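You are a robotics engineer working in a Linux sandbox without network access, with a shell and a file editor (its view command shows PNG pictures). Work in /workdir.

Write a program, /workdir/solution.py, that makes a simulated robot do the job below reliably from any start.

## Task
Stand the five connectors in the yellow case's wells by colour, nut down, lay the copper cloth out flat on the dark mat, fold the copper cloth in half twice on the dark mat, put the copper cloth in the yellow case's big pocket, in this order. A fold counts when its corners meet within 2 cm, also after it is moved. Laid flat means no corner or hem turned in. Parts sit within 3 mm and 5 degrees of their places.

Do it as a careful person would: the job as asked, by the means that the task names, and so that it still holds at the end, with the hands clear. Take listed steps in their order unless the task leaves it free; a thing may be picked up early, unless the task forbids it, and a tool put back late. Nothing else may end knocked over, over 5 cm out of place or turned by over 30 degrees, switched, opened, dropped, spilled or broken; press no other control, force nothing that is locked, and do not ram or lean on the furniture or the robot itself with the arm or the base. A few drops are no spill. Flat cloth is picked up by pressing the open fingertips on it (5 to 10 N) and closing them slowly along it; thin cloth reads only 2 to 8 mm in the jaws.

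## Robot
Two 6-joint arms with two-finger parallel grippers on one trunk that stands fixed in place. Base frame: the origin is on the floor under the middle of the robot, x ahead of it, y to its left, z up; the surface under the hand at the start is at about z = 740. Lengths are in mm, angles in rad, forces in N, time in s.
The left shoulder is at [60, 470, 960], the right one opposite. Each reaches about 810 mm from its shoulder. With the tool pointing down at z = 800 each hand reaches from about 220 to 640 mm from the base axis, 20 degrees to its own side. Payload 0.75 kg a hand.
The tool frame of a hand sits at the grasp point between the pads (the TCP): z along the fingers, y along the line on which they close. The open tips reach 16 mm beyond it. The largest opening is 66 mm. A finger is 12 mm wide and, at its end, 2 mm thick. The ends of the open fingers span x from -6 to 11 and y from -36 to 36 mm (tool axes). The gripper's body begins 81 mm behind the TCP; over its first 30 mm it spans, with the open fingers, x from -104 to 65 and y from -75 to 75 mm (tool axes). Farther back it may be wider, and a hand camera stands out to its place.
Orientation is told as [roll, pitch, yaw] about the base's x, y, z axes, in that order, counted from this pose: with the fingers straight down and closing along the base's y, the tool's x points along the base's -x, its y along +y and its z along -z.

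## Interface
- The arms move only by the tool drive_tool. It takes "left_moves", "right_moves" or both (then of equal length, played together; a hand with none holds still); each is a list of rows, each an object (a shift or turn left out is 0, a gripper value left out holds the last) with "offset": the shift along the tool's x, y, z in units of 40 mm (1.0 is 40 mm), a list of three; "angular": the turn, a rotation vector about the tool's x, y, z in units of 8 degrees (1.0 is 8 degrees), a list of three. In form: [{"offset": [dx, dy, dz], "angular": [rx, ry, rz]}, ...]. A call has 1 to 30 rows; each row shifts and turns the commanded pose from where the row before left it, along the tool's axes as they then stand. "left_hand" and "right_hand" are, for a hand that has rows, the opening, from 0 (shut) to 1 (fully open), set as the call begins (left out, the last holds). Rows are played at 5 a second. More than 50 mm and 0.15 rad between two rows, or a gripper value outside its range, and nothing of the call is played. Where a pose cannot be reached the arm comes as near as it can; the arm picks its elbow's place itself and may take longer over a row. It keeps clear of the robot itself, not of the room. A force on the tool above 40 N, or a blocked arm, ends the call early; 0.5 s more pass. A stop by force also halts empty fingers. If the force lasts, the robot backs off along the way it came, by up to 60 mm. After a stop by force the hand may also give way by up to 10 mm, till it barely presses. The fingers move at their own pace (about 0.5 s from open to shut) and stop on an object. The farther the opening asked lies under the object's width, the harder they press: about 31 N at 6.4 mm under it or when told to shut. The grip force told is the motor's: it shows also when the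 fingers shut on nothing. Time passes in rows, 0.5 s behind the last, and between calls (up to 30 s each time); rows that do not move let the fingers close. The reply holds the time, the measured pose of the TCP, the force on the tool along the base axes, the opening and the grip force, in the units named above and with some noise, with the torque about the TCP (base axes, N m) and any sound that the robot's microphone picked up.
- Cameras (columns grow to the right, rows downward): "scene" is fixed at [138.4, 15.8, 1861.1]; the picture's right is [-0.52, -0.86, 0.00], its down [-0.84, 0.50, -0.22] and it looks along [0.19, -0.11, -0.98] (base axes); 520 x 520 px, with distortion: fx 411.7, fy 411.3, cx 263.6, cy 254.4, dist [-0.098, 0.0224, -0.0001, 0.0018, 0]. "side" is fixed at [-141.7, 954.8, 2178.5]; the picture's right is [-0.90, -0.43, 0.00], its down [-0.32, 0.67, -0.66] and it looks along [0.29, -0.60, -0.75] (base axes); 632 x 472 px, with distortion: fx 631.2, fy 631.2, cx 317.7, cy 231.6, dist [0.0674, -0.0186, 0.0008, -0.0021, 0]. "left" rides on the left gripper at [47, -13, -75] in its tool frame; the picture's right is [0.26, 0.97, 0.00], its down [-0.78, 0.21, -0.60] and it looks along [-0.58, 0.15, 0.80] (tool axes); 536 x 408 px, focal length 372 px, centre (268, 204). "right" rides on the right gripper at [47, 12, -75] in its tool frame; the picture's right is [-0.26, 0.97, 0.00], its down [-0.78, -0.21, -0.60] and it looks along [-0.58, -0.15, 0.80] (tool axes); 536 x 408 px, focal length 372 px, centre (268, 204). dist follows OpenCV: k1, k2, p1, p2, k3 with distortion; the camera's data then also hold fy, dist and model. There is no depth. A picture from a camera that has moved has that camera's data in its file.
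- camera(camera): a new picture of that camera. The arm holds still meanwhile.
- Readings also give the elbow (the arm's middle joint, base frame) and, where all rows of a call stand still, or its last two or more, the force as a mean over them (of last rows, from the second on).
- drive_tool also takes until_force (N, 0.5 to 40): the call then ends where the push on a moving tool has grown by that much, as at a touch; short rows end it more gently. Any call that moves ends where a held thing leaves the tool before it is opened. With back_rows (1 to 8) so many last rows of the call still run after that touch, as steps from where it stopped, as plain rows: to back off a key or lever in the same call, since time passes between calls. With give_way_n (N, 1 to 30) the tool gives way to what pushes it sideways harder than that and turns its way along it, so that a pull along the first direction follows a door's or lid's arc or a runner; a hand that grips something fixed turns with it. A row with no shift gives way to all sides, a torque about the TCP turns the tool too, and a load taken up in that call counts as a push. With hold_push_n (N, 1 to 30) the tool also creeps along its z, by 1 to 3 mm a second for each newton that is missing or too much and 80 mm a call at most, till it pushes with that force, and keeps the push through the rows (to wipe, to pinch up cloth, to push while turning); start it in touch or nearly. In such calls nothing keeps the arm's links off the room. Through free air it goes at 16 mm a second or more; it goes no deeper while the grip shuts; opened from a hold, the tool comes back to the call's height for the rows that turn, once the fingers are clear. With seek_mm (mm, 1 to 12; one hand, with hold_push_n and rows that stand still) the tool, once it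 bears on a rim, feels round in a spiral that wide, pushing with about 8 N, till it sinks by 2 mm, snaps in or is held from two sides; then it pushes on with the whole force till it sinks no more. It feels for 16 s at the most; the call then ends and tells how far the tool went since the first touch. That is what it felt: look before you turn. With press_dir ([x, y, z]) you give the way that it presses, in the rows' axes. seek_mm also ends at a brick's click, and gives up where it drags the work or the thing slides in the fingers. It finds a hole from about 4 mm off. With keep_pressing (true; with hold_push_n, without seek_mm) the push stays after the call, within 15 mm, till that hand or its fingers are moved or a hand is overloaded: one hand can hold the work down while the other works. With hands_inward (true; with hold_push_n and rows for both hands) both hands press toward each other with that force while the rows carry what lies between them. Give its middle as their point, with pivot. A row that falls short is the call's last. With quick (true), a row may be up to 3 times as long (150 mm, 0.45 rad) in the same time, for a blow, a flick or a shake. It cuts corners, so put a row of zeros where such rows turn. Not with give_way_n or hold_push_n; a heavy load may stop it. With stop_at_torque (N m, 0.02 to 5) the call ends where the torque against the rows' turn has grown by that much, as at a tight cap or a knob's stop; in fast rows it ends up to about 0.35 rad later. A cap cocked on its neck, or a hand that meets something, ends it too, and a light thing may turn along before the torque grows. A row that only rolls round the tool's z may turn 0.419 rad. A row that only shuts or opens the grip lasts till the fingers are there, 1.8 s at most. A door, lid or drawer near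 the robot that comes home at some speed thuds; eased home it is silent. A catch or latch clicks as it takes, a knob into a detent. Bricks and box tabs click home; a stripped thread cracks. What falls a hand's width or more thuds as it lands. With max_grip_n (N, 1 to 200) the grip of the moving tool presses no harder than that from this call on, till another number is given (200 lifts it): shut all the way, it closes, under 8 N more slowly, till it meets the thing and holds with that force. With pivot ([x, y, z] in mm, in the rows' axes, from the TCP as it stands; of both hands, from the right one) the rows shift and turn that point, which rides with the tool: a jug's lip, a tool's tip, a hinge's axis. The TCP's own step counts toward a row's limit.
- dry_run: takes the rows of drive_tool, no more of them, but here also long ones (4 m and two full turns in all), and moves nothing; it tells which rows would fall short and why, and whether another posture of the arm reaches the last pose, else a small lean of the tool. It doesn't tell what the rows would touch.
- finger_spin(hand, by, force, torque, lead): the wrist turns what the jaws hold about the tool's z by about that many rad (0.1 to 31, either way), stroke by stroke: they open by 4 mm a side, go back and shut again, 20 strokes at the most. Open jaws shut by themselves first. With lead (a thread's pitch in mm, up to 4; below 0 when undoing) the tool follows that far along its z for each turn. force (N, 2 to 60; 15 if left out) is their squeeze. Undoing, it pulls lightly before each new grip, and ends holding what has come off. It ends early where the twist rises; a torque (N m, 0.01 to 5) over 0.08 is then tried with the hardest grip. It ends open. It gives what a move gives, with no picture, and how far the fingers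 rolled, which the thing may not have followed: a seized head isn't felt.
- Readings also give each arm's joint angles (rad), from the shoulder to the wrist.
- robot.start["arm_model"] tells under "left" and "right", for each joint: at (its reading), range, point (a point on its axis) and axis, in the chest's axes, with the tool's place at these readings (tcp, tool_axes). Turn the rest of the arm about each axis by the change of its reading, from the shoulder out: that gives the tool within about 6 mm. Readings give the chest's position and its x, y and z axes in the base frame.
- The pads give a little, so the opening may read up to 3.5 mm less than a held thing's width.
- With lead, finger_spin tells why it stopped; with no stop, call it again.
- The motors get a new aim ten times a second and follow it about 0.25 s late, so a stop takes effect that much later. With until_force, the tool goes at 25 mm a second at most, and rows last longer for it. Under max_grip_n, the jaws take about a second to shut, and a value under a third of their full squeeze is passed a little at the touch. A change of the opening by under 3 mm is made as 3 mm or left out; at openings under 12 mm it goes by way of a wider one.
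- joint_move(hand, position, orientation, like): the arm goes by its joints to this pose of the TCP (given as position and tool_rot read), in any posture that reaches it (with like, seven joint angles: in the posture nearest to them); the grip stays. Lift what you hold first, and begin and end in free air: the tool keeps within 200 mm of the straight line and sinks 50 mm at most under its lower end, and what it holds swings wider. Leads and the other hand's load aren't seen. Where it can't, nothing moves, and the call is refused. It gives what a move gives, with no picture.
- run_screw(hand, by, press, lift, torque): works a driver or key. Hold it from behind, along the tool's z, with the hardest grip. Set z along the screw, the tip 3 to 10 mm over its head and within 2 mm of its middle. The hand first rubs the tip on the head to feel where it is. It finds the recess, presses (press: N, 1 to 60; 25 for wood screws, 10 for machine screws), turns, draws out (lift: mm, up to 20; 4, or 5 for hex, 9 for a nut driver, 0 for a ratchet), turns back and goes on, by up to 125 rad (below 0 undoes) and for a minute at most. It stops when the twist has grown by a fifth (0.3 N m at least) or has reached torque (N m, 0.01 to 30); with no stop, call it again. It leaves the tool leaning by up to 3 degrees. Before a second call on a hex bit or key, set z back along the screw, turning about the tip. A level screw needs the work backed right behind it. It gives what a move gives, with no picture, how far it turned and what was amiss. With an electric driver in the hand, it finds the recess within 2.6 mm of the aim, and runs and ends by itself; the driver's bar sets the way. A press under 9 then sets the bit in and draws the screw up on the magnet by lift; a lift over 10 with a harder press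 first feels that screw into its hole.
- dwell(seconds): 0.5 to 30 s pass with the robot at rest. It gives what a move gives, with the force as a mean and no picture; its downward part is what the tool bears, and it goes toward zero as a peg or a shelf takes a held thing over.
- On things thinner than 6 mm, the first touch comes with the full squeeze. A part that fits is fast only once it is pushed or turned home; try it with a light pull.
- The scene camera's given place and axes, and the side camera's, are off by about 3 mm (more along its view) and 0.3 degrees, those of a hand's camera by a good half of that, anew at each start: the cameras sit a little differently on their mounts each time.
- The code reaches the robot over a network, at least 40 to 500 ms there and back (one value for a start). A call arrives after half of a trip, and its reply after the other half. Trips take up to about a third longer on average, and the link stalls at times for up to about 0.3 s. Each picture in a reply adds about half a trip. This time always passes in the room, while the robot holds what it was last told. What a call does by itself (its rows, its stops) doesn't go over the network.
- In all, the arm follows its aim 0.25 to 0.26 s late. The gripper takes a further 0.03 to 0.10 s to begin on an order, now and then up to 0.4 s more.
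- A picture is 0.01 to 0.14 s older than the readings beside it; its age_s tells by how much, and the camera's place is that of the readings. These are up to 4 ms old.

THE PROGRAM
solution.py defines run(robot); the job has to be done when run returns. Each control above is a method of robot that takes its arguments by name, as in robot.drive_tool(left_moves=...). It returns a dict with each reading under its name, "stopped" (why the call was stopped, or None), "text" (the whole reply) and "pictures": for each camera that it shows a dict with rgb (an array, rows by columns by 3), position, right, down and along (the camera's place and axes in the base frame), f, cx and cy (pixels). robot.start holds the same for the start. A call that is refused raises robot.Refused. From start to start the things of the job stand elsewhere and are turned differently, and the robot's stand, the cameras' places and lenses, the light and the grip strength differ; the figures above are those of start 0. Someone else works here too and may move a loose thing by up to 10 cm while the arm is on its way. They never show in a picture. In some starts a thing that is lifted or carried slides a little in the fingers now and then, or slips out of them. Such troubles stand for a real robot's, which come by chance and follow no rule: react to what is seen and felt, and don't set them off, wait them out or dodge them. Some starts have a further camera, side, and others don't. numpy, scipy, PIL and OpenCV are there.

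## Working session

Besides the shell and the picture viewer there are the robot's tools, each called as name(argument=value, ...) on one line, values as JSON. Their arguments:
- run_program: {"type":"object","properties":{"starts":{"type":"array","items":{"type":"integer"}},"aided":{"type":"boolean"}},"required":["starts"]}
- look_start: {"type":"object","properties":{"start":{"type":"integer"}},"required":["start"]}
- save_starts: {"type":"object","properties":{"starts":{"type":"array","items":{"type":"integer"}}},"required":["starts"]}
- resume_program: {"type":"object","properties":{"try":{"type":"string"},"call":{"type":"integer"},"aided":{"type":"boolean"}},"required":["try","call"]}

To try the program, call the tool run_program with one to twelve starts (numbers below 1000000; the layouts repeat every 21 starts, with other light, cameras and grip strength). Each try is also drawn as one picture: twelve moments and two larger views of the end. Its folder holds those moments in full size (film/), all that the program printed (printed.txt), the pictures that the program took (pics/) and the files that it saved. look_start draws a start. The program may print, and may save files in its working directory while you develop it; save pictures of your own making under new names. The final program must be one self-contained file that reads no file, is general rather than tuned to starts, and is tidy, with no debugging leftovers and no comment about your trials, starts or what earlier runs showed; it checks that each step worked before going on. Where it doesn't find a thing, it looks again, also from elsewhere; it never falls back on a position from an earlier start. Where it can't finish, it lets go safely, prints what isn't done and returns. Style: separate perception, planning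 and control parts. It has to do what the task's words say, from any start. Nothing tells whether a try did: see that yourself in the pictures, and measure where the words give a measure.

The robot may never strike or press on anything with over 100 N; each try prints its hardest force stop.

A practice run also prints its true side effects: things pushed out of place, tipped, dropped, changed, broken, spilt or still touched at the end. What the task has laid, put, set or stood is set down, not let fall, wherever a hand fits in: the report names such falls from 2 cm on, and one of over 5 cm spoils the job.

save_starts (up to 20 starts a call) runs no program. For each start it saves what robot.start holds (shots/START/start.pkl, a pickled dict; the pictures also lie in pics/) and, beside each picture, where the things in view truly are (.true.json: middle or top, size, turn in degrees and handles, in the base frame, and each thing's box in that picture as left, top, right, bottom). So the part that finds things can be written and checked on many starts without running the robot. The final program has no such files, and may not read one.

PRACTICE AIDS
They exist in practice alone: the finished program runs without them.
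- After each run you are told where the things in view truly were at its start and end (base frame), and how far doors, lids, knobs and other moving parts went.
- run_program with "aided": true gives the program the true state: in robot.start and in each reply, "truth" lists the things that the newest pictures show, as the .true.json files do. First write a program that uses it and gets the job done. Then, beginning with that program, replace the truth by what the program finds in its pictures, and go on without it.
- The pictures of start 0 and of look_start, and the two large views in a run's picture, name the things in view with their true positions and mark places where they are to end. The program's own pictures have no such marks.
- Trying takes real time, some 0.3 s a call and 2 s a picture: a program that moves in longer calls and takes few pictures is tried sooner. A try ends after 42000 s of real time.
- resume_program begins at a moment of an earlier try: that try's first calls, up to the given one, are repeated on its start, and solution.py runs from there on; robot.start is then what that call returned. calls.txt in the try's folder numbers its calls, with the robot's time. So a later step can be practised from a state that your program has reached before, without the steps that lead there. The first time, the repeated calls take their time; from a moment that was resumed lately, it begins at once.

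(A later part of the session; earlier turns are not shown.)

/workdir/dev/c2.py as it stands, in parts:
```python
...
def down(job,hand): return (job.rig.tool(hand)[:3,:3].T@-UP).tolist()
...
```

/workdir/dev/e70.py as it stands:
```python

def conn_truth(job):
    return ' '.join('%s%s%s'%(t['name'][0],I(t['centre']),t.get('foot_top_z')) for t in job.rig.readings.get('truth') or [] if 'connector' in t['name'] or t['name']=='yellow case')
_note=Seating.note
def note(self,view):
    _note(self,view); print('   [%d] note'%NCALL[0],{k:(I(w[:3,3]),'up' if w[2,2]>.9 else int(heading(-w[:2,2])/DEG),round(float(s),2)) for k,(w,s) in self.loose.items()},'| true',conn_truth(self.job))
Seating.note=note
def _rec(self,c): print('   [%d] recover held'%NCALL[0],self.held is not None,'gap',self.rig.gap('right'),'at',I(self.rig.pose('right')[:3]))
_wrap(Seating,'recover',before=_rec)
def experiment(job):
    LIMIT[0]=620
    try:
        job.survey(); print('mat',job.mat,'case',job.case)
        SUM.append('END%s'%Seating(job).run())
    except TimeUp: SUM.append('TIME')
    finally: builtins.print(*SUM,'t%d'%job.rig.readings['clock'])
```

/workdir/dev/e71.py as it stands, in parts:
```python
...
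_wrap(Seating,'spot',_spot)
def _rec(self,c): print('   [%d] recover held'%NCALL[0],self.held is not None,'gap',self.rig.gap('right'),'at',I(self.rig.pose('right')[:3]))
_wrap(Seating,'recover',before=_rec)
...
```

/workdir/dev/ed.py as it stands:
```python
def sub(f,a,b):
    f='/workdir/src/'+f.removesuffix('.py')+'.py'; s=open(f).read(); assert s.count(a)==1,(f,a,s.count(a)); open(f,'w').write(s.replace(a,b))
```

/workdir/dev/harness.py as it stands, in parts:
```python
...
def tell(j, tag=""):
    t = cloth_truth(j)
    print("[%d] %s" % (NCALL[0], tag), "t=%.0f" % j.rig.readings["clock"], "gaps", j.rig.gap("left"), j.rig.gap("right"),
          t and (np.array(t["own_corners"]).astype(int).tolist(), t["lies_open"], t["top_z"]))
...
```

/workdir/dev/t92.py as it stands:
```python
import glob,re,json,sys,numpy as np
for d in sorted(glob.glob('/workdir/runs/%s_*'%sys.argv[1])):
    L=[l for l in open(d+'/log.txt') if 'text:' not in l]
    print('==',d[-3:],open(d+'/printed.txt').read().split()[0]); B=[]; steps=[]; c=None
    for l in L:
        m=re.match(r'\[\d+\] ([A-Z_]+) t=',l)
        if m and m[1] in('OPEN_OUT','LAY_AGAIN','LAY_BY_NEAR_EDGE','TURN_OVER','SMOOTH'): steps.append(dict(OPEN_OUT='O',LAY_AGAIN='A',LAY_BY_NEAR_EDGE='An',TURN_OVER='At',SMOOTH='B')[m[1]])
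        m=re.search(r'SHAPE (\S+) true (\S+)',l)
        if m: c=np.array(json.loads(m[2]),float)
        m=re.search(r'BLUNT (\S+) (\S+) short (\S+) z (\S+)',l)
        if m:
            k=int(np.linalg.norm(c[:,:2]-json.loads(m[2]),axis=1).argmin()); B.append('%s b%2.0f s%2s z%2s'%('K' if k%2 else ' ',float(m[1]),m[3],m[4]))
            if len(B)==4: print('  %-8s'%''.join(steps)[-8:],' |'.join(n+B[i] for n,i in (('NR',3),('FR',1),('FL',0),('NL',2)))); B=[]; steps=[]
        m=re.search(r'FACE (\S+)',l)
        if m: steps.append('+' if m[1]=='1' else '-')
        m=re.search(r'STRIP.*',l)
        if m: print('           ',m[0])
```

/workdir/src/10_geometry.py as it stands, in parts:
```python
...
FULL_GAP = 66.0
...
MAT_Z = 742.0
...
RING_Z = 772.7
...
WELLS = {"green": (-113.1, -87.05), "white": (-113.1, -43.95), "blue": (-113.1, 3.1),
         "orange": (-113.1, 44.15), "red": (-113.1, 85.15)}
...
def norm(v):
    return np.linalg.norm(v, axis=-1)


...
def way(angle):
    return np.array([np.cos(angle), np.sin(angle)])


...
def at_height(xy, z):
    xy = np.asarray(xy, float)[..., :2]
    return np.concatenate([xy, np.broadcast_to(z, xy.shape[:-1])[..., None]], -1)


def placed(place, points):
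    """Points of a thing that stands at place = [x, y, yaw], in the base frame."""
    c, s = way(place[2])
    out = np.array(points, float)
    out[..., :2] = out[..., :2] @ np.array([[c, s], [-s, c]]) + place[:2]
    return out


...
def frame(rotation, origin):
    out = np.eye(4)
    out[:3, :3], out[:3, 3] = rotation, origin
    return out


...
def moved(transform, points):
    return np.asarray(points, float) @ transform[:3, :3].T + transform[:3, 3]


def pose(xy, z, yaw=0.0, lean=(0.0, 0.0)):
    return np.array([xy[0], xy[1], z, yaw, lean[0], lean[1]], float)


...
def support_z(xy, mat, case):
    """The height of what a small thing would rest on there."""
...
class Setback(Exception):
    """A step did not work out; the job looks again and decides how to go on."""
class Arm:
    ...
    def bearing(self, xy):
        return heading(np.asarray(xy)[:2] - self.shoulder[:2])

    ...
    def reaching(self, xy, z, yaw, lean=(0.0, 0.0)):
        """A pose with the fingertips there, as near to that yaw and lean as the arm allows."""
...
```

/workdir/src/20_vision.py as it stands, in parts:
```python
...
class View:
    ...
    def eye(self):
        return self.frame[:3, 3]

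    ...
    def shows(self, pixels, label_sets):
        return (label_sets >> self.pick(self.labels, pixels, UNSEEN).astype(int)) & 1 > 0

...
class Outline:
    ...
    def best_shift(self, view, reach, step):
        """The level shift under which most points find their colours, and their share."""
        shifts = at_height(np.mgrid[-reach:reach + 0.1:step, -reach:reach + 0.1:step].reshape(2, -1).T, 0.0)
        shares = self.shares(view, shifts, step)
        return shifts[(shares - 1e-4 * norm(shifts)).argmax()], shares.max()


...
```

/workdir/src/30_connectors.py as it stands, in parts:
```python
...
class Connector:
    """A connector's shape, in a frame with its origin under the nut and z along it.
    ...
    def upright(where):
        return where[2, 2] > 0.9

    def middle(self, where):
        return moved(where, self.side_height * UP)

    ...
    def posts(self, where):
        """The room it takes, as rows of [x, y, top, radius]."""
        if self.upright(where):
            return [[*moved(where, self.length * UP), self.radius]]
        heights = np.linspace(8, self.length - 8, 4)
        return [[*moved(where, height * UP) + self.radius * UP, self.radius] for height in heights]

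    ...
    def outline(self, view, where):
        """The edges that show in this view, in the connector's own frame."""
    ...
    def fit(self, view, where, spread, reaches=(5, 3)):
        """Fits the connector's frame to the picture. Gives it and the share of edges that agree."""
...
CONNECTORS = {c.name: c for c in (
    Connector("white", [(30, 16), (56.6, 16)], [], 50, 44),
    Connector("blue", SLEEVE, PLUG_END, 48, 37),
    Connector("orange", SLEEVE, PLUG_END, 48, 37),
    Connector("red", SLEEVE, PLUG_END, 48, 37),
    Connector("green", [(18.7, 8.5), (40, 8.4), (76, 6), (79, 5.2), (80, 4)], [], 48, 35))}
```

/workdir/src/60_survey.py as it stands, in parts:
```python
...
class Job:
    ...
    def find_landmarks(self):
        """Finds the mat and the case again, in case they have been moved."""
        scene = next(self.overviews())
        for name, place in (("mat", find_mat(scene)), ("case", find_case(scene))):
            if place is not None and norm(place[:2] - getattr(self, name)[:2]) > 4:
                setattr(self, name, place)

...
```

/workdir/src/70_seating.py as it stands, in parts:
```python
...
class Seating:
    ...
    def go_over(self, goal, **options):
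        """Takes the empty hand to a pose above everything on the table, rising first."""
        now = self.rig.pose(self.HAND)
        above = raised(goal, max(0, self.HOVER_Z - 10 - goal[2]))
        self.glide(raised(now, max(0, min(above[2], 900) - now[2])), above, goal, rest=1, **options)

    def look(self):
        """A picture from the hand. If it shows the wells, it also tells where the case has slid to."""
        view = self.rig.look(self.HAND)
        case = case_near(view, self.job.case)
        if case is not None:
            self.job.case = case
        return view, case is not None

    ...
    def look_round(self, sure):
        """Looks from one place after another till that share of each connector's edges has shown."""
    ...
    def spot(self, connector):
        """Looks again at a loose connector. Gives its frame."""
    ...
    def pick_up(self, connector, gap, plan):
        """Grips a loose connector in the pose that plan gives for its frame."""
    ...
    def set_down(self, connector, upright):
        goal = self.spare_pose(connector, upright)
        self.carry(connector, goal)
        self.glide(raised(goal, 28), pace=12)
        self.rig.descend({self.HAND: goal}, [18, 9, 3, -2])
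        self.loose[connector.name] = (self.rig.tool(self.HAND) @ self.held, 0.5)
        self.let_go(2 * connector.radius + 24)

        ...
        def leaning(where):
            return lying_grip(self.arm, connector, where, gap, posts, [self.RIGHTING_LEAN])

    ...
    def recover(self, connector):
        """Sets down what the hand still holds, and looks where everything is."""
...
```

```bash
cd /workdir/dev; cat > /tmp/e.py <<'E'
from ed import sub
sub('30_connectors','''    def find(self, view, mat, case, last_seen=None):
        """Its frame, standing or lying about, and the share of its edges that show; or None."""
        starts = []
        if last_seen is not None:
            shift, _ = self.outline(view, last_seen).moved(last_seen).best_shift(view, 30, 1.5)
            starts += [last_seen, frame(np.eye(3), shift) @ last_seen]
''','''    def best_fit(self, view, starts):
        """The best fit from these frames on, with the share of its edges that show; None if it is poor."""
        fits = [self.fit(view, where, self.STANDING if self.upright(where) else self.LYING) for where in starts]
        return max((fit for fit in fits if fit[1] > 0.55), key=lambda fit: fit[1], default=None)

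    def near(self, view, last_seen, reach):
        """Its fit within reach of where it was last seen, or None."""
        shift, _ = self.outline(view, last_seen).moved(last_seen).best_shift(view, reach, 1.5)
        return self.best_fit(view, [last_seen, frame(np.eye(3), shift) @ last_seen])

    def find(self, view, mat, case):
        """Its fit, wherever it stands or lies outside its well, or None."""
        starts = []
''')
sub('30_connectors','''        found = [self.fit(view, where, self.STANDING if self.upright(where) else self.LYING) for where in starts]
        well = at_height(placed(case, WELLS[self.name]), RING_Z)
        found = [fit for fit in found if not (self.upright(fit[0]) and norm(fit[0][:3, 3] - well) < 30)]
        best = max(found, key=lambda fit: fit[1], default=(None, 0))
        return best if best[1] > 0.55 else None
''','''        well = at_height(placed(case, WELLS[self.name]), RING_Z)
        return self.best_fit(view, [where for where in starts if not self.upright(where) or norm(where[:3, 3] - well) > 30])
''')
sub('70_seating','''        found = connector.find(view, self.job.mat, self.job.case, last_seen)
        if not found or connector.upright(found[0]) != connector.upright(last_seen):
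            raise Setback(f"the {connector.name} connector is not where it was")
        self.loose[connector.name] = found
        return found[0]
''','''        fits = connector.near(view, last_seen, 30), connector.find(view, self.job.mat, self.job.case)
        found = max(filter(None, fits), key=lambda fit: fit[1], default=None)
        if not found or connector.upright(found[0]) != connector.upright(last_seen):
            raise Setback(f"the {connector.name} connector is not where it was")
        self.loose[connector.name] = found
        return found[0]

    def look_down_on(self, connector):
        """Looks at a lying connector from where all of it shows. Gives its frame."""
        xy = connector.middle(self.loose[connector.name][0])[:2]
        yaw = self.arm.bearing(xy)
        self.go_over(self.arm.reaching(xy - 55 * way(yaw), 875, yaw), pace=40, gaps={self.HAND: FULL_GAP})
        return self.spot(connector)

    def glimpse(self, connector):
        """The frame of a loose connector from over its grip. A lying one may show too little there to tell."""
        last_seen = self.loose[connector.name]
        if connector.upright(last_seen[0]):
            return self.spot(connector)
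        self.loose[connector.name] = connector.near(self.rig.look(self.HAND), last_seen[0], 9) or last_seen
        return self.loose[connector.name][0]
''')
sub('70_seating','''            self.go_over(hover, pace=40, gaps={hand: FULL_GAP})
            before, where = where, self.spot(connector)
''','''            self.go_over(hover, pace=40, gaps={hand: FULL_GAP})
            before, where = where, self.glimpse(connector)
''')
sub('70_seating','''        before, where = where, self.spot(connector)
        if norm(connector.middle(where) - connector.middle(before)) > 6:
''','''        before, where = where, self.glimpse(connector)
        if norm(connector.middle(where) - connector.middle(before)) > 7:
''')
sub('70_seating','''        where = self.loose[connector.name][0]
        if norm(posts[:, :2] - connector.middle(where)[:2]).min() < self.ROOM or leaning(where) is None:
            self.pick_up(connector, gap, steep)
            self.set_down(connector, False)
        self.pick_up(connector, gap, leaning)
''','''        where = self.look_down_on(connector)
        if norm(posts[:, :2] - connector.middle(where)[:2]).min() < self.ROOM or leaning(where) is None:
            self.pick_up(connector, gap, steep)
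            self.set_down(connector, False)
            self.look_down_on(connector)
        self.pick_up(connector, gap + 6, leaning)
''')
sub('70_seating','''    def run(self):
        """Gives the names of the connectors that could not be seated."""
        failures, searches = dict.fromkeys(CONNECTORS, 0), 0
''','''    def urgency(self, name):
        """Connectors that lie over the wells come first, then those that stand where others are set down."""
        where = self.loose[name][0]
        floor = support_z(CONNECTORS[name].middle(where), self.job.mat, self.job.case)
        if Connector.upright(where):
            return 1.2 * (floor == MAT_Z and where[1, 3] > self.job.mat[1] - 130)
        return 1.4 * (floor == RING_Z)

    def run(self):
        """Gives the names of the connectors that could not be seated."""
        failures, searches = dict.fromkeys(CONNECTORS, 0), 0
''')
sub('70_seating','''            connector = CONNECTORS[min(waiting or missing, key=failures.get)]
''','''            connector = CONNECTORS[min(waiting, key=lambda name: failures[name] - self.urgency(name), default=missing[0])]
''')
E
PYTHONPATH=. python3 /tmp/e.py; python3 lint.py | grep -v "unused local"; cd ../runs; for s in 180 181 183 186; do echo "=== $s"; cat 073_start$s/printed.txt | head -3; grep -v 'text:' 073_start$s/log.txt | grep -v "aim held\|mouth\|carried\|pressed\|spot\|loose\| s: " | cut -c1-170 | head -60; done
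```

```text
attrs? set()
long lines 2 of 2691
=== 180
sw sb X ! so X ! sr ub db ! uo do do so ! ub db db sb uo ! uo ! so ! uo ! END['green', 'orange'] t1118
mat [485.71 -30.22   0.  ] case [ 490.59 -375.07    0.  ]
      true r[469,-589,768]/0 o[304,-462,768]/0 b[280,-304,768]/0 w[301,-533,769]/0 g[291,-406,780]/0
[43] SEAT t=76 white
   [53] picked [305,-534,789] [-14,0,0] gap 30.7 held [-1.0,0.1,49.1]
   truth ([372.0, -420.0, 779.0], [750.0, 808.0]) well [378,-420]
[75] SEAT t=114 blue
   [85] picked [286,-304,788] [37,0,0] gap 18.7 held [0.2,0.2,47.9]
   [90] DROPPED [345,-348,840]
   [90] SETBACK dropped
   [90] recover held True gap 0.0 at [341,-348,839]
      true r[469,-589,768]/0 o[304,-462,768]/0 b[276,-341,750]/90 w[372,-420,779]/0 g[291,-406,780]/0
[104] SEAT t=165 orange
   [114] picked [309,-462,787] [7,0,0] gap 18.7 held [-0.9,-0.0,47.2]
   [119] DROPPED [348,-388,872]
   [119] SETBACK dropped
   [119] recover held True gap 0.0 at [346,-390,871]
      true r[469,-589,768]/0 o[289,-378,750]/90 b[276,-341,750]/90 w[372,-420,779]/0 g[131,-318,9]/93
[156] SEAT t=275 red
   [166] picked [472,-589,786] [-16,0,0] gap 18.7 held [-2.7,0.0,46.2]
   truth ([373.0, -291.0, 778.0], [750.0, 806.0]) well [378,-290]
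[182] STAND_UP t=309 blue
   [192] picked [271,-334,761] [8,2,-11] gap 18.7 held [-37.2,-0.5,14.1]
[192] SET_DOWN t=322 blue False
   [201] SETBACK the blue connector is out of reach
   [201] recover held False gap 43.7 at [438,-105,855]
      true r[373,-291,778]/0 o[289,-378,750]/90 b[451,-104,752]/90 w[372,-420,779]/0 g[131,-318,9]/93
[238] STAND_UP t=421 orange
   [248] picked [289,-374,759] [-32,0,0] gap 18.7 held [-36.0,0.2,11.1]
[248] SET_DOWN t=436 orange False
   [267] picked [416,-33,761] [0,47,0] gap 18.8 held [-26.3,-0.6,41.8]
[267] SET_DOWN t=464 orange True
[277] SEAT t=480 orange
   [277] SETBACK the orange connector is out of reach
   [277] recover held False gap 43.7 at [457,-32,857]
      true r[373,-291,778]/0 o[449,17,770]/0 b[451,-104,752]/90 w[372,-420,779]/0 g[131,-318,9]/93
[314] STAND_UP t=563 blue
   [324] picked [447,-110,757] [34,0,0] gap 18.7 held [-39.9,-1.9,6.3]
[324] SET_DOWN t=578 blue False
   [344] picked [442,-106,760] [-20,44,-16] gap 18.7 held [-26.7,1.7,40.9]
[344] SET_DOWN t=606 blue True
[354] SEAT t=624 blue
   [364] picked [454,-111,788] [43,0,0] gap 18.8 held [0.2,0.1,46.2]
   truth ([373.0, -374.0, 778.0], [750.0, 806.0]) well [378,-374]
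[381] STAND_UP t=658 orange
   [383] SETBACK the orange connector is not where it was
   [383] recover held False gap 65.7 at [443,-32,849]
      true r[372,-292,778]/0 o[449,17,770]/0 b[373,-374,778]/0 w[372,-421,779]/0 g[131,-318,9]/93
[420] STAND_UP t=738 orange
   [422] SETBACK the orange connector is not where it was
   [422] recover held False gap 65.7 at [428,-63,820]
      true r[372,-292,778]/0 o[449,17,770]/0 b[373,-374,778]/0 w[372,-421,779]/0 g[131,-318,9]/93
[459] SEAT t=822 orange
   [459] SETBACK the orange connector is out of reach
   [459] recover held False gap 65.7 at [299,-513,984]
      true r[372,-292,778]/0 o[449,17,770]/0 b[373,-374,778]/0 w[372,-421,779]/0 g[131,-318,9]/93
[496] STAND_UP t=898 orange
   [498] SETBACK the orange connector is not where it was
   [498] recover held False gap 65.7 at [424,-64,815]
      true r[372,-292,778]/0 o[449,17,770]/0 b[373,-374,778]/0 w[372,-421,779]/0 g[131,-318,9]/93
      true r[372,-292,778]/0 o[449,17,770]/0 b[373,-374,778]/0 w[372,-421,779]/0 g[131,-318,9]/93
=== 181
sw X ! sb so X ! sr sg X ! dg sw sg ! END['orange'] t773
mat [428.77 -28.44   0.  ] case [ 435.22 -373.37    0.  ]
      true r[382,-639,768]/0 o[238,-474,768]/0 b[255,-267,768]/0 w[406,-537,769]/0 g[242,-375,780]/0
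[43] SEAT t=88 white
   [53] picked [407,-535,790] [-10,0,0] gap 30.7 held [-0.4,-0.1,49.7]
   [57] DROPPED [393,-517,842]
   [57] SETBACK dropped
   [57] recover held True gap 0.0 at [393,-518,840]
      true r[382,-639,768]/0 o[238,-474,768]/0 b[255,-267,768]/0 w[389,-532,769]/0 g[242,-375,780]/0
[65] SEAT t=130 blue
   [75] picked [255,-264,787] [17,0,0] gap 18.7 held [0.1,-0.1,47.0]
   truth ([323.0, -371.0, 778.0], [750.0, 807.0]) well [323,-370]
[97] SEAT t=176 orange
   [107] picked [238,-474,788] [-1,-2,0] gap 19.0 held [-2.8,-0.0,48.2]
   [112] DROPPED [322,-332,873]
   [112] SETBACK dropped
   [112] recover held True gap 0.0 at [320,-335,870]
      true r[382,-639,768]/0 o[401,-345,754]/90 b[323,-371,778]/0 w[389,-532,769]/0 g[242,-375,780]/0
[136] SEAT t=261 red
   [146] picked [385,-639,788] [-28,0,0] gap 18.7 held [1.0,0.1,48.2]
   truth ([325.0, -290.0, 778.0], [750.0, 806.0]) well [325,-288]
[165] SEAT t=308 green
   [175] picked [243,-374,787] [3,0,0] gap 15.4 held [0.2,-0.1,47.3]
   [180] DROPPED [314,-450,839]
   [180] SETBACK dropped
   [180] recover held True gap 14.6 at [310,-450,837]
[180] SET_DOWN t=332 green True
      true r[325,-290,778]/0 o[403,-345,754]/90 b[324,-371,778]/0 w[389,-532,769]/0 g[400,-109,782]/0
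[226] SEAT t=444 white
   [236] picked [390,-529,789] [0,0,0] gap 30.7 held [0.2,-0.2,49.2]
   truth ([324.0, -419.0, 779.0], [750.0, 808.0]) well [325,-418]
[252] SEAT t=484 green
   [262] picked [398,-105,789] [47,0,0] gap 15.4 held [-0.6,-0.1,47.5]
   [281] SETBACK the green connector is not to be seen in its well
   [281] recover held False gap 66.0 at [316,-458,867]
      true r[325,-290,778]/0 o[403,-345,754]/90 b[325,-371,778]/0 w[324,-419,779]/0 g[324,-461,790]/0
      true r[325,-290,778]/0 o[403,-345,754]/90 b[325,-371,778]/0 w[324,-419,779]/0 g[324,-461,790]/0
      true r[325,-290,778]/0 o[403,-345,754]/90 b[325,-371,778]/0 w[324,-419,779]/0 g[324,-461,790]/0
=== 183
sw X ! sb so X ! sr X ! sg ! uw dw ! sg ! uw ! ur ! TIME t927
mat [430.26 -32.82  -0.  ] case [ 435.07 -377.84    0.  ]
      true r[328,-551,768]/0 o[241,-596,768]/0 b[259,-270,768]/0 w[235,-507,769]/0 g[228,-436,780]/0
[43] SEAT t=76 white
   [53] picked [234,-510,789] [-3,-4,0] gap 30.6 held [-4.2,-0.0,49.3]
   [58] DROPPED [304,-438,841]
   [58] SETBACK dropped
   [58] recover held True gap 0.0 at [303,-440,841]
      true r[328,-551,768]/0 o[241,-596,768]/0 b[259,-270,768]/0 w[316,-456,785]/83 g[228,-436,780]/0
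[95] SEAT t=183 blue
   [105] picked [259,-273,789] [10,0,0] gap 18.6 held [-0.1,-0.0,48.5]
   truth ([323.0, -372.0, 778.0], [750.0, 806.0]) well [322,-374]
[121] SEAT t=216 orange
   [131] picked [241,-598,787] [0,0,0] gap 18.6 held [-0.1,0.0,47.4]
   [135] DROPPED [273,-495,872]
   [135] SETBACK dropped
   [135] recover held True gap 0.0 at [268,-495,869]
      true r[328,-551,768]/0 o[258,-438,750]/90 b[323,-372,778]/0 w[316,-456,785]/83 g[213,-384,749]/93
[172] SEAT t=319 red
   [182] picked [327,-554,787] [-18,0,0] gap 18.6 held [-1.0,0.1,47.0]
   [187] DROPPED [347,-321,870]
   [187] SETBACK dropped
   [187] recover held True gap 0.0 at [345,-322,867]
      true r[337,-312,800]/0 o[258,-438,750]/90 b[323,-372,778]/0 w[316,-456,785]/83 g[213,-384,749]/93
[224] SEAT t=429 green
   [226] SETBACK the green connector is not where it was
   [226] recover held False gap 65.9 at [242,-386,868]
      true r[337,-312,800]/0 o[258,-438,750]/90 b[323,-372,778]/0 w[316,-456,785]/83 g[213,-384,749]/93
[263] STAND_UP t=521 white
   [273] picked [321,-467,796] [-47,3,-20] gap 30.8 held [41.9,-0.5,-1.9]
[273] SET_DOWN t=535 white False
   [284] SETBACK the white connector is not where it was
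   [284] recover held False gap 65.7 at [301,-60,821]
      true r[337,-312,800]/0 o[258,-438,750]/90 b[322,-372,778]/0 w[402,-113,758]/90 g[213,-384,749]/93
[321] SEAT t=646 green
   [323] SETBACK the green connector is not where it was
   [323] recover held False gap 65.7 at [242,-387,868]
      true r[337,-312,800]/0 o[258,-438,750]/90 b[322,-372,778]/0 w[402,-113,758]/90 g[213,-384,749]/93
[360] STAND_UP t=739 white
   [365] SETBACK the white connector is not where it was
   [365] recover held False gap 45.8 at [350,-85,790]
      true r[337,-312,800]/0 o[258,-438,750]/90 b[322,-372,778]/0 w[402,-113,758]/90 g[213,-384,749]/93
[402] STAND_UP t=834 red
   [404] SETBACK the red connector is not where it was
   [404] recover held False gap 65.7 at [332,-321,872]
      true r[337,-312,800]/0 o[258,-438,750]/90 b[322,-372,778]/0 w[402,-113,758]/90 g[213,-384,749]/93
=== 186
sw sb X ! so sr X ! sg X ! ub db db sb sr END['green'] t757
mat [427.59  20.88  -0.  ] case [ 432.51 -324.25   -0.  ]
      true r[328,-505,768]/0 o[275,-492,768]/0 b[241,-216,768]/0 w[422,-517,769]/0 g[250,-301,780]/0
[43] SEAT t=99 white
   [53] picked [418,-517,789] [-8,0,0] gap 30.8 held [-0.4,-0.1,49.0]
   truth ([323.0, -369.0, 779.0], [750.0, 808.0]) well [320,-368]
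[76] SEAT t=155 blue
   [86] picked [238,-216,789] [0,-2,0] gap 18.7 held [-1.8,0.0,48.9]
   [90] DROPPED [242,-220,841]
   [90] SETBACK dropped
   [90] recover held True gap 0.0 at [241,-220,838]
      true r[328,-505,768]/0 o[275,-492,768]/0 b[254,-243,750]/90 w[323,-369,779]/0 g[250,-301,780]/0
[98] SEAT t=201 orange
   [108] picked [272,-492,786] [-6,0,0] gap 18.7 held [-0.4,0.0,46.5]
   truth ([323.0, -282.0, 778.0], [750.0, 806.0]) well [320,-281]
[125] SEAT t=249 red
   [135] picked [325,-503,789] [-7,0,0] gap 18.7 held [0.1,-0.1,48.9]
   [139] DROPPED [325,-471,874]
   [139] SETBACK dropped
   [139] recover held True gap 0.0 at [320,-470,872]
      true r[321,-457,768]/0 o[323,-282,778]/0 b[254,-243,750]/90 w[323,-369,779]/0 g[250,-301,780]/0
[147] SEAT t=293 green
   [157] picked [247,-300,787] [27,0,0] gap 15.5 held [-0.3,0.0,47.0]
   [162] DROPPED [313,-402,872]
   [162] SETBACK dropped
   [162] recover held True gap 0.0 at [309,-401,869]
      true r[321,-457,768]/0 o[323,-282,778]/0 b[254,-243,750]/90 w[323,-369,779]/0 g[131,-503,9]/93
[199] STAND_UP t=425 blue
   [210] picked [249,-256,758] [116,-5,10] gap 18.7 held [-37.3,-0.4,15.8]
[210] SET_DOWN t=449 blue False
   [229] picked [383,-57,760] [-10,46,-8] gap 18.9 held [-26.5,-0.0,40.8]
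[229] SET_DOWN t=485 blue True
[238] SEAT t=506 blue
   [248] picked [396,-60,789] [51,0,0] gap 18.7 held [0.5,-0.1,47.3]
   truth ([323.0, -323.0, 778.0], [750.0, 806.0]) well [320,-322]
[264] SEAT t=552 red
   [274] picked [319,-455,787] [88,0,0] gap 18.7 held [0.7,-0.0,47.1]
   truth ([323.0, -241.0, 778.0], [750.0, 806.0]) well [320,-240]
      true r[323,-241,778]/0 o[323,-282,778]/0 b[323,-323,778]/0 w[323,-370,779]/0 g[131,-503,9]/93
      true r[323,-241,778]/0 o[323,-282,778]/0 b[323,-323,778]/0 w[323,-370,779]/0 g[131,-503,9]/93
```

```bash
cd /workdir/dev; cat > /tmp/e.py <<'E'
from ed import sub
sub('40_planning','''    """The pose that takes a standing connector from above. Near the robot's plate it leans inward."""''','''    """The pose that takes a standing connector from above. Near the robot's plate it leans inward, far off outward."""''')
sub('40_planning','''        poses += [pose(foot, z, yaw, lean * way(yaw))] * int(lean > -0.62)
''','''        poses += [pose(foot, z, yaw, (lean + more) * way(yaw)) for more in (0.0, 0.2, 0.4) if lean > -0.62]
''')
sub('70_seating','''    # Places on the mat for setting a connector down, the best first.
    SPARE_PLACES = [(-35, -80), (-35, 45), (80, -110), (-60, -10)]
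''','''    # Places for setting a connector down, the best first: x, and y from the mat's middle.
    SPARE_PLACES = np.array([(395, -85), (380, 40), (515, -105), (370, -20)])
''')
sub('70_seating','''        spots = at_height(placed(self.job.mat, self.SPARE_PLACES), MAT_Z)
''','''        spots = at_height(self.SPARE_PLACES + (0, self.job.mat[1]), MAT_Z)
''')
sub('70_seating','''        view, last_seen = self.rig.look(self.HAND), self.loose[connector.name][0]
        if not connector''','''        view, last_seen = self.rig.look(self.HAND), self.loose.pop(connector.name)[0]
        if not connector''')
sub('70_seating','''        if not found or connector.upright(found[0]) != connector.upright(last_seen):
            raise Setback(f"the {connector.name} connector is not where it was")
        self.loose[connector.name] = found
        return found[0]
''','''        if found:
            self.loose[connector.name] = found
        if not found or connector.upright(found[0]) != connector.upright(last_seen):
            raise Setback(f"the {connector.name} connector is not as it was")
        return found[0]
''')
sub('70_seating','''    def recover(self, connector):
        """Sets down what the hand still holds, and looks where everything is."""
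''','''    def recover(self, connector, thorough):
        """Sets down what the hand still holds; if thorough, or if the connector is lost, looks where everything is."""
''')
sub('70_seating','''        self.job.find_landmarks()
        self.look_round(0.72)
''','''        self.job.find_landmarks()
        if thorough or connector.name not in self.loose:
            self.look_round(0.7)
''')
sub('70_seating','''                self.recover(connector)
''','''                self.recover(connector, failures[connector.name] % 2 == 0)
''')
E
PYTHONPATH=. python3 /tmp/e.py; sed -i 's/def _rec(self,c):/def _rec(self,c,*a):/' e70.py e71.py; python3 lint.py | grep -v "unused local"; awk 'length>120' ../src/*.py; python3 t92.py 071 | head -150
```

```text
attrs? set()
long lines 2 of 2693
        return self.best_fit(view, [where for where in starts if not self.upright(where) or norm(where[:3, 3] - well) > 30])
            connector = CONNECTORS[min(waiting, key=lambda name: failures[name] - self.urgency(name), default=missing[0])]
== 156 V0
  O+       NR  b 5 s23 z 0 |FRK b 1 s14 z11 |FL  b 2 s 4 z 1 |NLK b 1 s 5 z 9
            STRIP 5.7 L [-1,-3,10] R [-7,-5,0]
== 157 V1
  OOO+     NR  b 2 s 2 z 3 |FRK b 4 s15 z13 |FL  b 0 s 1 z14 |NLK b12 s11 z 0
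  B        NR  b 2 s 2 z 1 |FRK b 4 s16 z13 |FL  b 0 s 0 z13 |NLK b13 s18 z 0
  At-      NRK b18 s28 z13 |FR  b 0 s 4 z 3 |FLK b 3 s 9 z 9 |NL  b 1 s 0 z 6
  B        NRK b12 s26 z 0 |FR  b 1 s 1 z 3 |FLK b 4 s10 z 9 |NL  b 2 s 3 z 0
== 158 V0
  O+       NR  b 1 s 1 z 7 |FRK b 1 s 3 z 0 |FL  b 0 s 3 z 5 |NLK b10 s15 z 0
  B        NR  b 2 s 6 z 0 |FRK b 1 s 9 z 0 |FL  b 1 s-1 z 6 |NLK b12 s26 z 0
  At-      NRK b11 s20 z11 |FR  b 0 s 4 z 0 |FLK b 2 s20 z20 |NL  b 1 s-2 z 2
  B        NRK b 3 s 8 z11 |FR  b 1 s 3 z 0 |FLK b 3 s21 z20 |NL  b 0 s-2 z 0
            STRIP 7.8 L [-5,-1,3] R [0,1,12]
== 159 V1
  O+       NR  b 0 s 3 z 0 |FRK b 1 s 4 z 0 |FL  b 1 s 4 z 4 |NLK b 4 s-1 z 1
  O+       NR  b 1 s 4 z 7 |FRK b 1 s 2 z 0 |FL  b 0 s 5 z 4 |NLK b 0 s 5 z10
            STRIP 11.2 L [-3,-8,11] R [-1,-7,6]
== 160 V1
  O+       NR  b 2 s 5 z12 |FRK b 1 s20 z21 |FL  b 0 s 1 z 0 |NLK b 1 s 7 z11
            STRIP 8.7 L [-3,-5,13] R [-18,-18,5]
  O+       NR  b 1 s-3 z 7 |FRK b12 s31 z13 |FL  b 1 s 5 z 0 |NLK b 2 s10 z 9
  B        NR  b 0 s 1 z 3 |FRK b 8 s19 z20 |FL  b 0 s 3 z 0 |NLK b 2 s10 z 9
  At-A-    NR  b 1 s 5 z 0 |FRK b 0 s 3 z 9 |FL  b 0 s-0 z 1 |NLK b15 s23 z13
  B        NR  b 0 s 6 z 0 |FRK b 0 s 6 z 9 |FL  b 0 s-2 z 0 |NLK b 2 s 7 z 6
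== 161 V0
  OO+A-    NRK b 7 s15 z14 |FR  b 1 s 4 z 0 |FLK b 9 s 7 z 0 |NL  b 0 s 3 z 7
  B        NRK b 7 s16 z14 |FR  b 1 s 4 z 1 |FLK b12 s17 z 0 |NL  b 0 s 4 z 7
  At-A-    NRK b11 s20 z11 |FR  b 0 s 4 z 0 |FLK b 8 s10 z 0 |NL  b 6 s 7 z15
  B        NRK b 2 s12 z10 |FR  b 1 s 2 z 0 |FLK b18 s23 z 0 |NL  b 4 s 6 z12
== 162 V1
  O+       NR  b 4 s-2 z 2 |FRK b 1 s 0 z 0 |FL  b 1 s 8 z 0 |NLK b 4 s 7 z 9
  O+       NRK b 0 s-2 z 6 |FR  b 3 s 2 z 0 |FLK b 3 s14 z 9 |NL  b 1 s 4 z 4
            STRIP 6.4 L [0,1,12] R [-1,2,5]
== 163 V1
  O+A+OO+  NR  b 4 s 7 z 0 |FRK b 0 s 2 z 0 |FL  b 0 s 5 z 8 |NLK b10 s11 z 0
  BA-      NRK b10 s18 z 9 |FR  b 1 s 7 z 4 |FLK b 3 s 9 z 9 |NL  b 3 s-0 z 0
  B        NRK b 2 s 7 z 8 |FR  b 1 s 4 z 4 |FLK b38 s11 z 9 |NL  b 2 s 1 z 0
== 164 V1
  O+       NR  b 5 s 7 z 0 |FRK b 2 s 7 z 0 |FL  b 3 s 6 z 0 |NLK b 1 s 3 z 8
            STRIP 9.1 L [-2,-7,9] R [-3,-6,0]
  O+       NRK b13 s17 z 4 |FR  b 0 s 5 z 1 |FLK b 3 s19 z12 |NL  b 0 s 1 z 6
  B        NRK b13 s16 z 2 |FR  b 1 s 3 z 1 |FLK b 3 s20 z12 |NL  b 1 s 3 z 7
== 165 V1
  O+       NR  b 2 s 5 z 6 |FRK b 1 s 3 z 0 |FL  b 0 s 0 z 0 |NLK b 1 s 4 z11
            STRIP 9.3 L [-2,-7,10] R [-3,-2,2]
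== 166 V0
  O+       NR  b 0 s 1 z 6 |FRK b 0 s11 z 9 |FL  b 0 s 2 z 1 |NLK b14 s11 z 0
  B        NR  b 1 s 1 z 3 |FRK b 0 s13 z 9 |FL  b 1 s 1 z 2 |NLK b14 s14 z 0
  At-      NRK b 4 s 7 z 1 |FR  b 0 s 5 z 4 |FLK b 3 s12 z13 |NL  b 3 s-1 z11
            STRIP 3.7 L [-18,13,6] R [-3,6,2]
== 167 V0
  O+A-     NRK b20 s39 z18 |FR  b 3 s 5 z 0 |FLK b 0 s21 z18 |NL  b 4 s 8 z13
  BA-      NR  b 2 s 5 z 9 |FRK b 1 s 4 z 0 |FL  b 5 s 9 z 0 |NLK b 4 s 8 z 0
            STRIP 20.8 L [-1,1,2] R [1,6,8]
```

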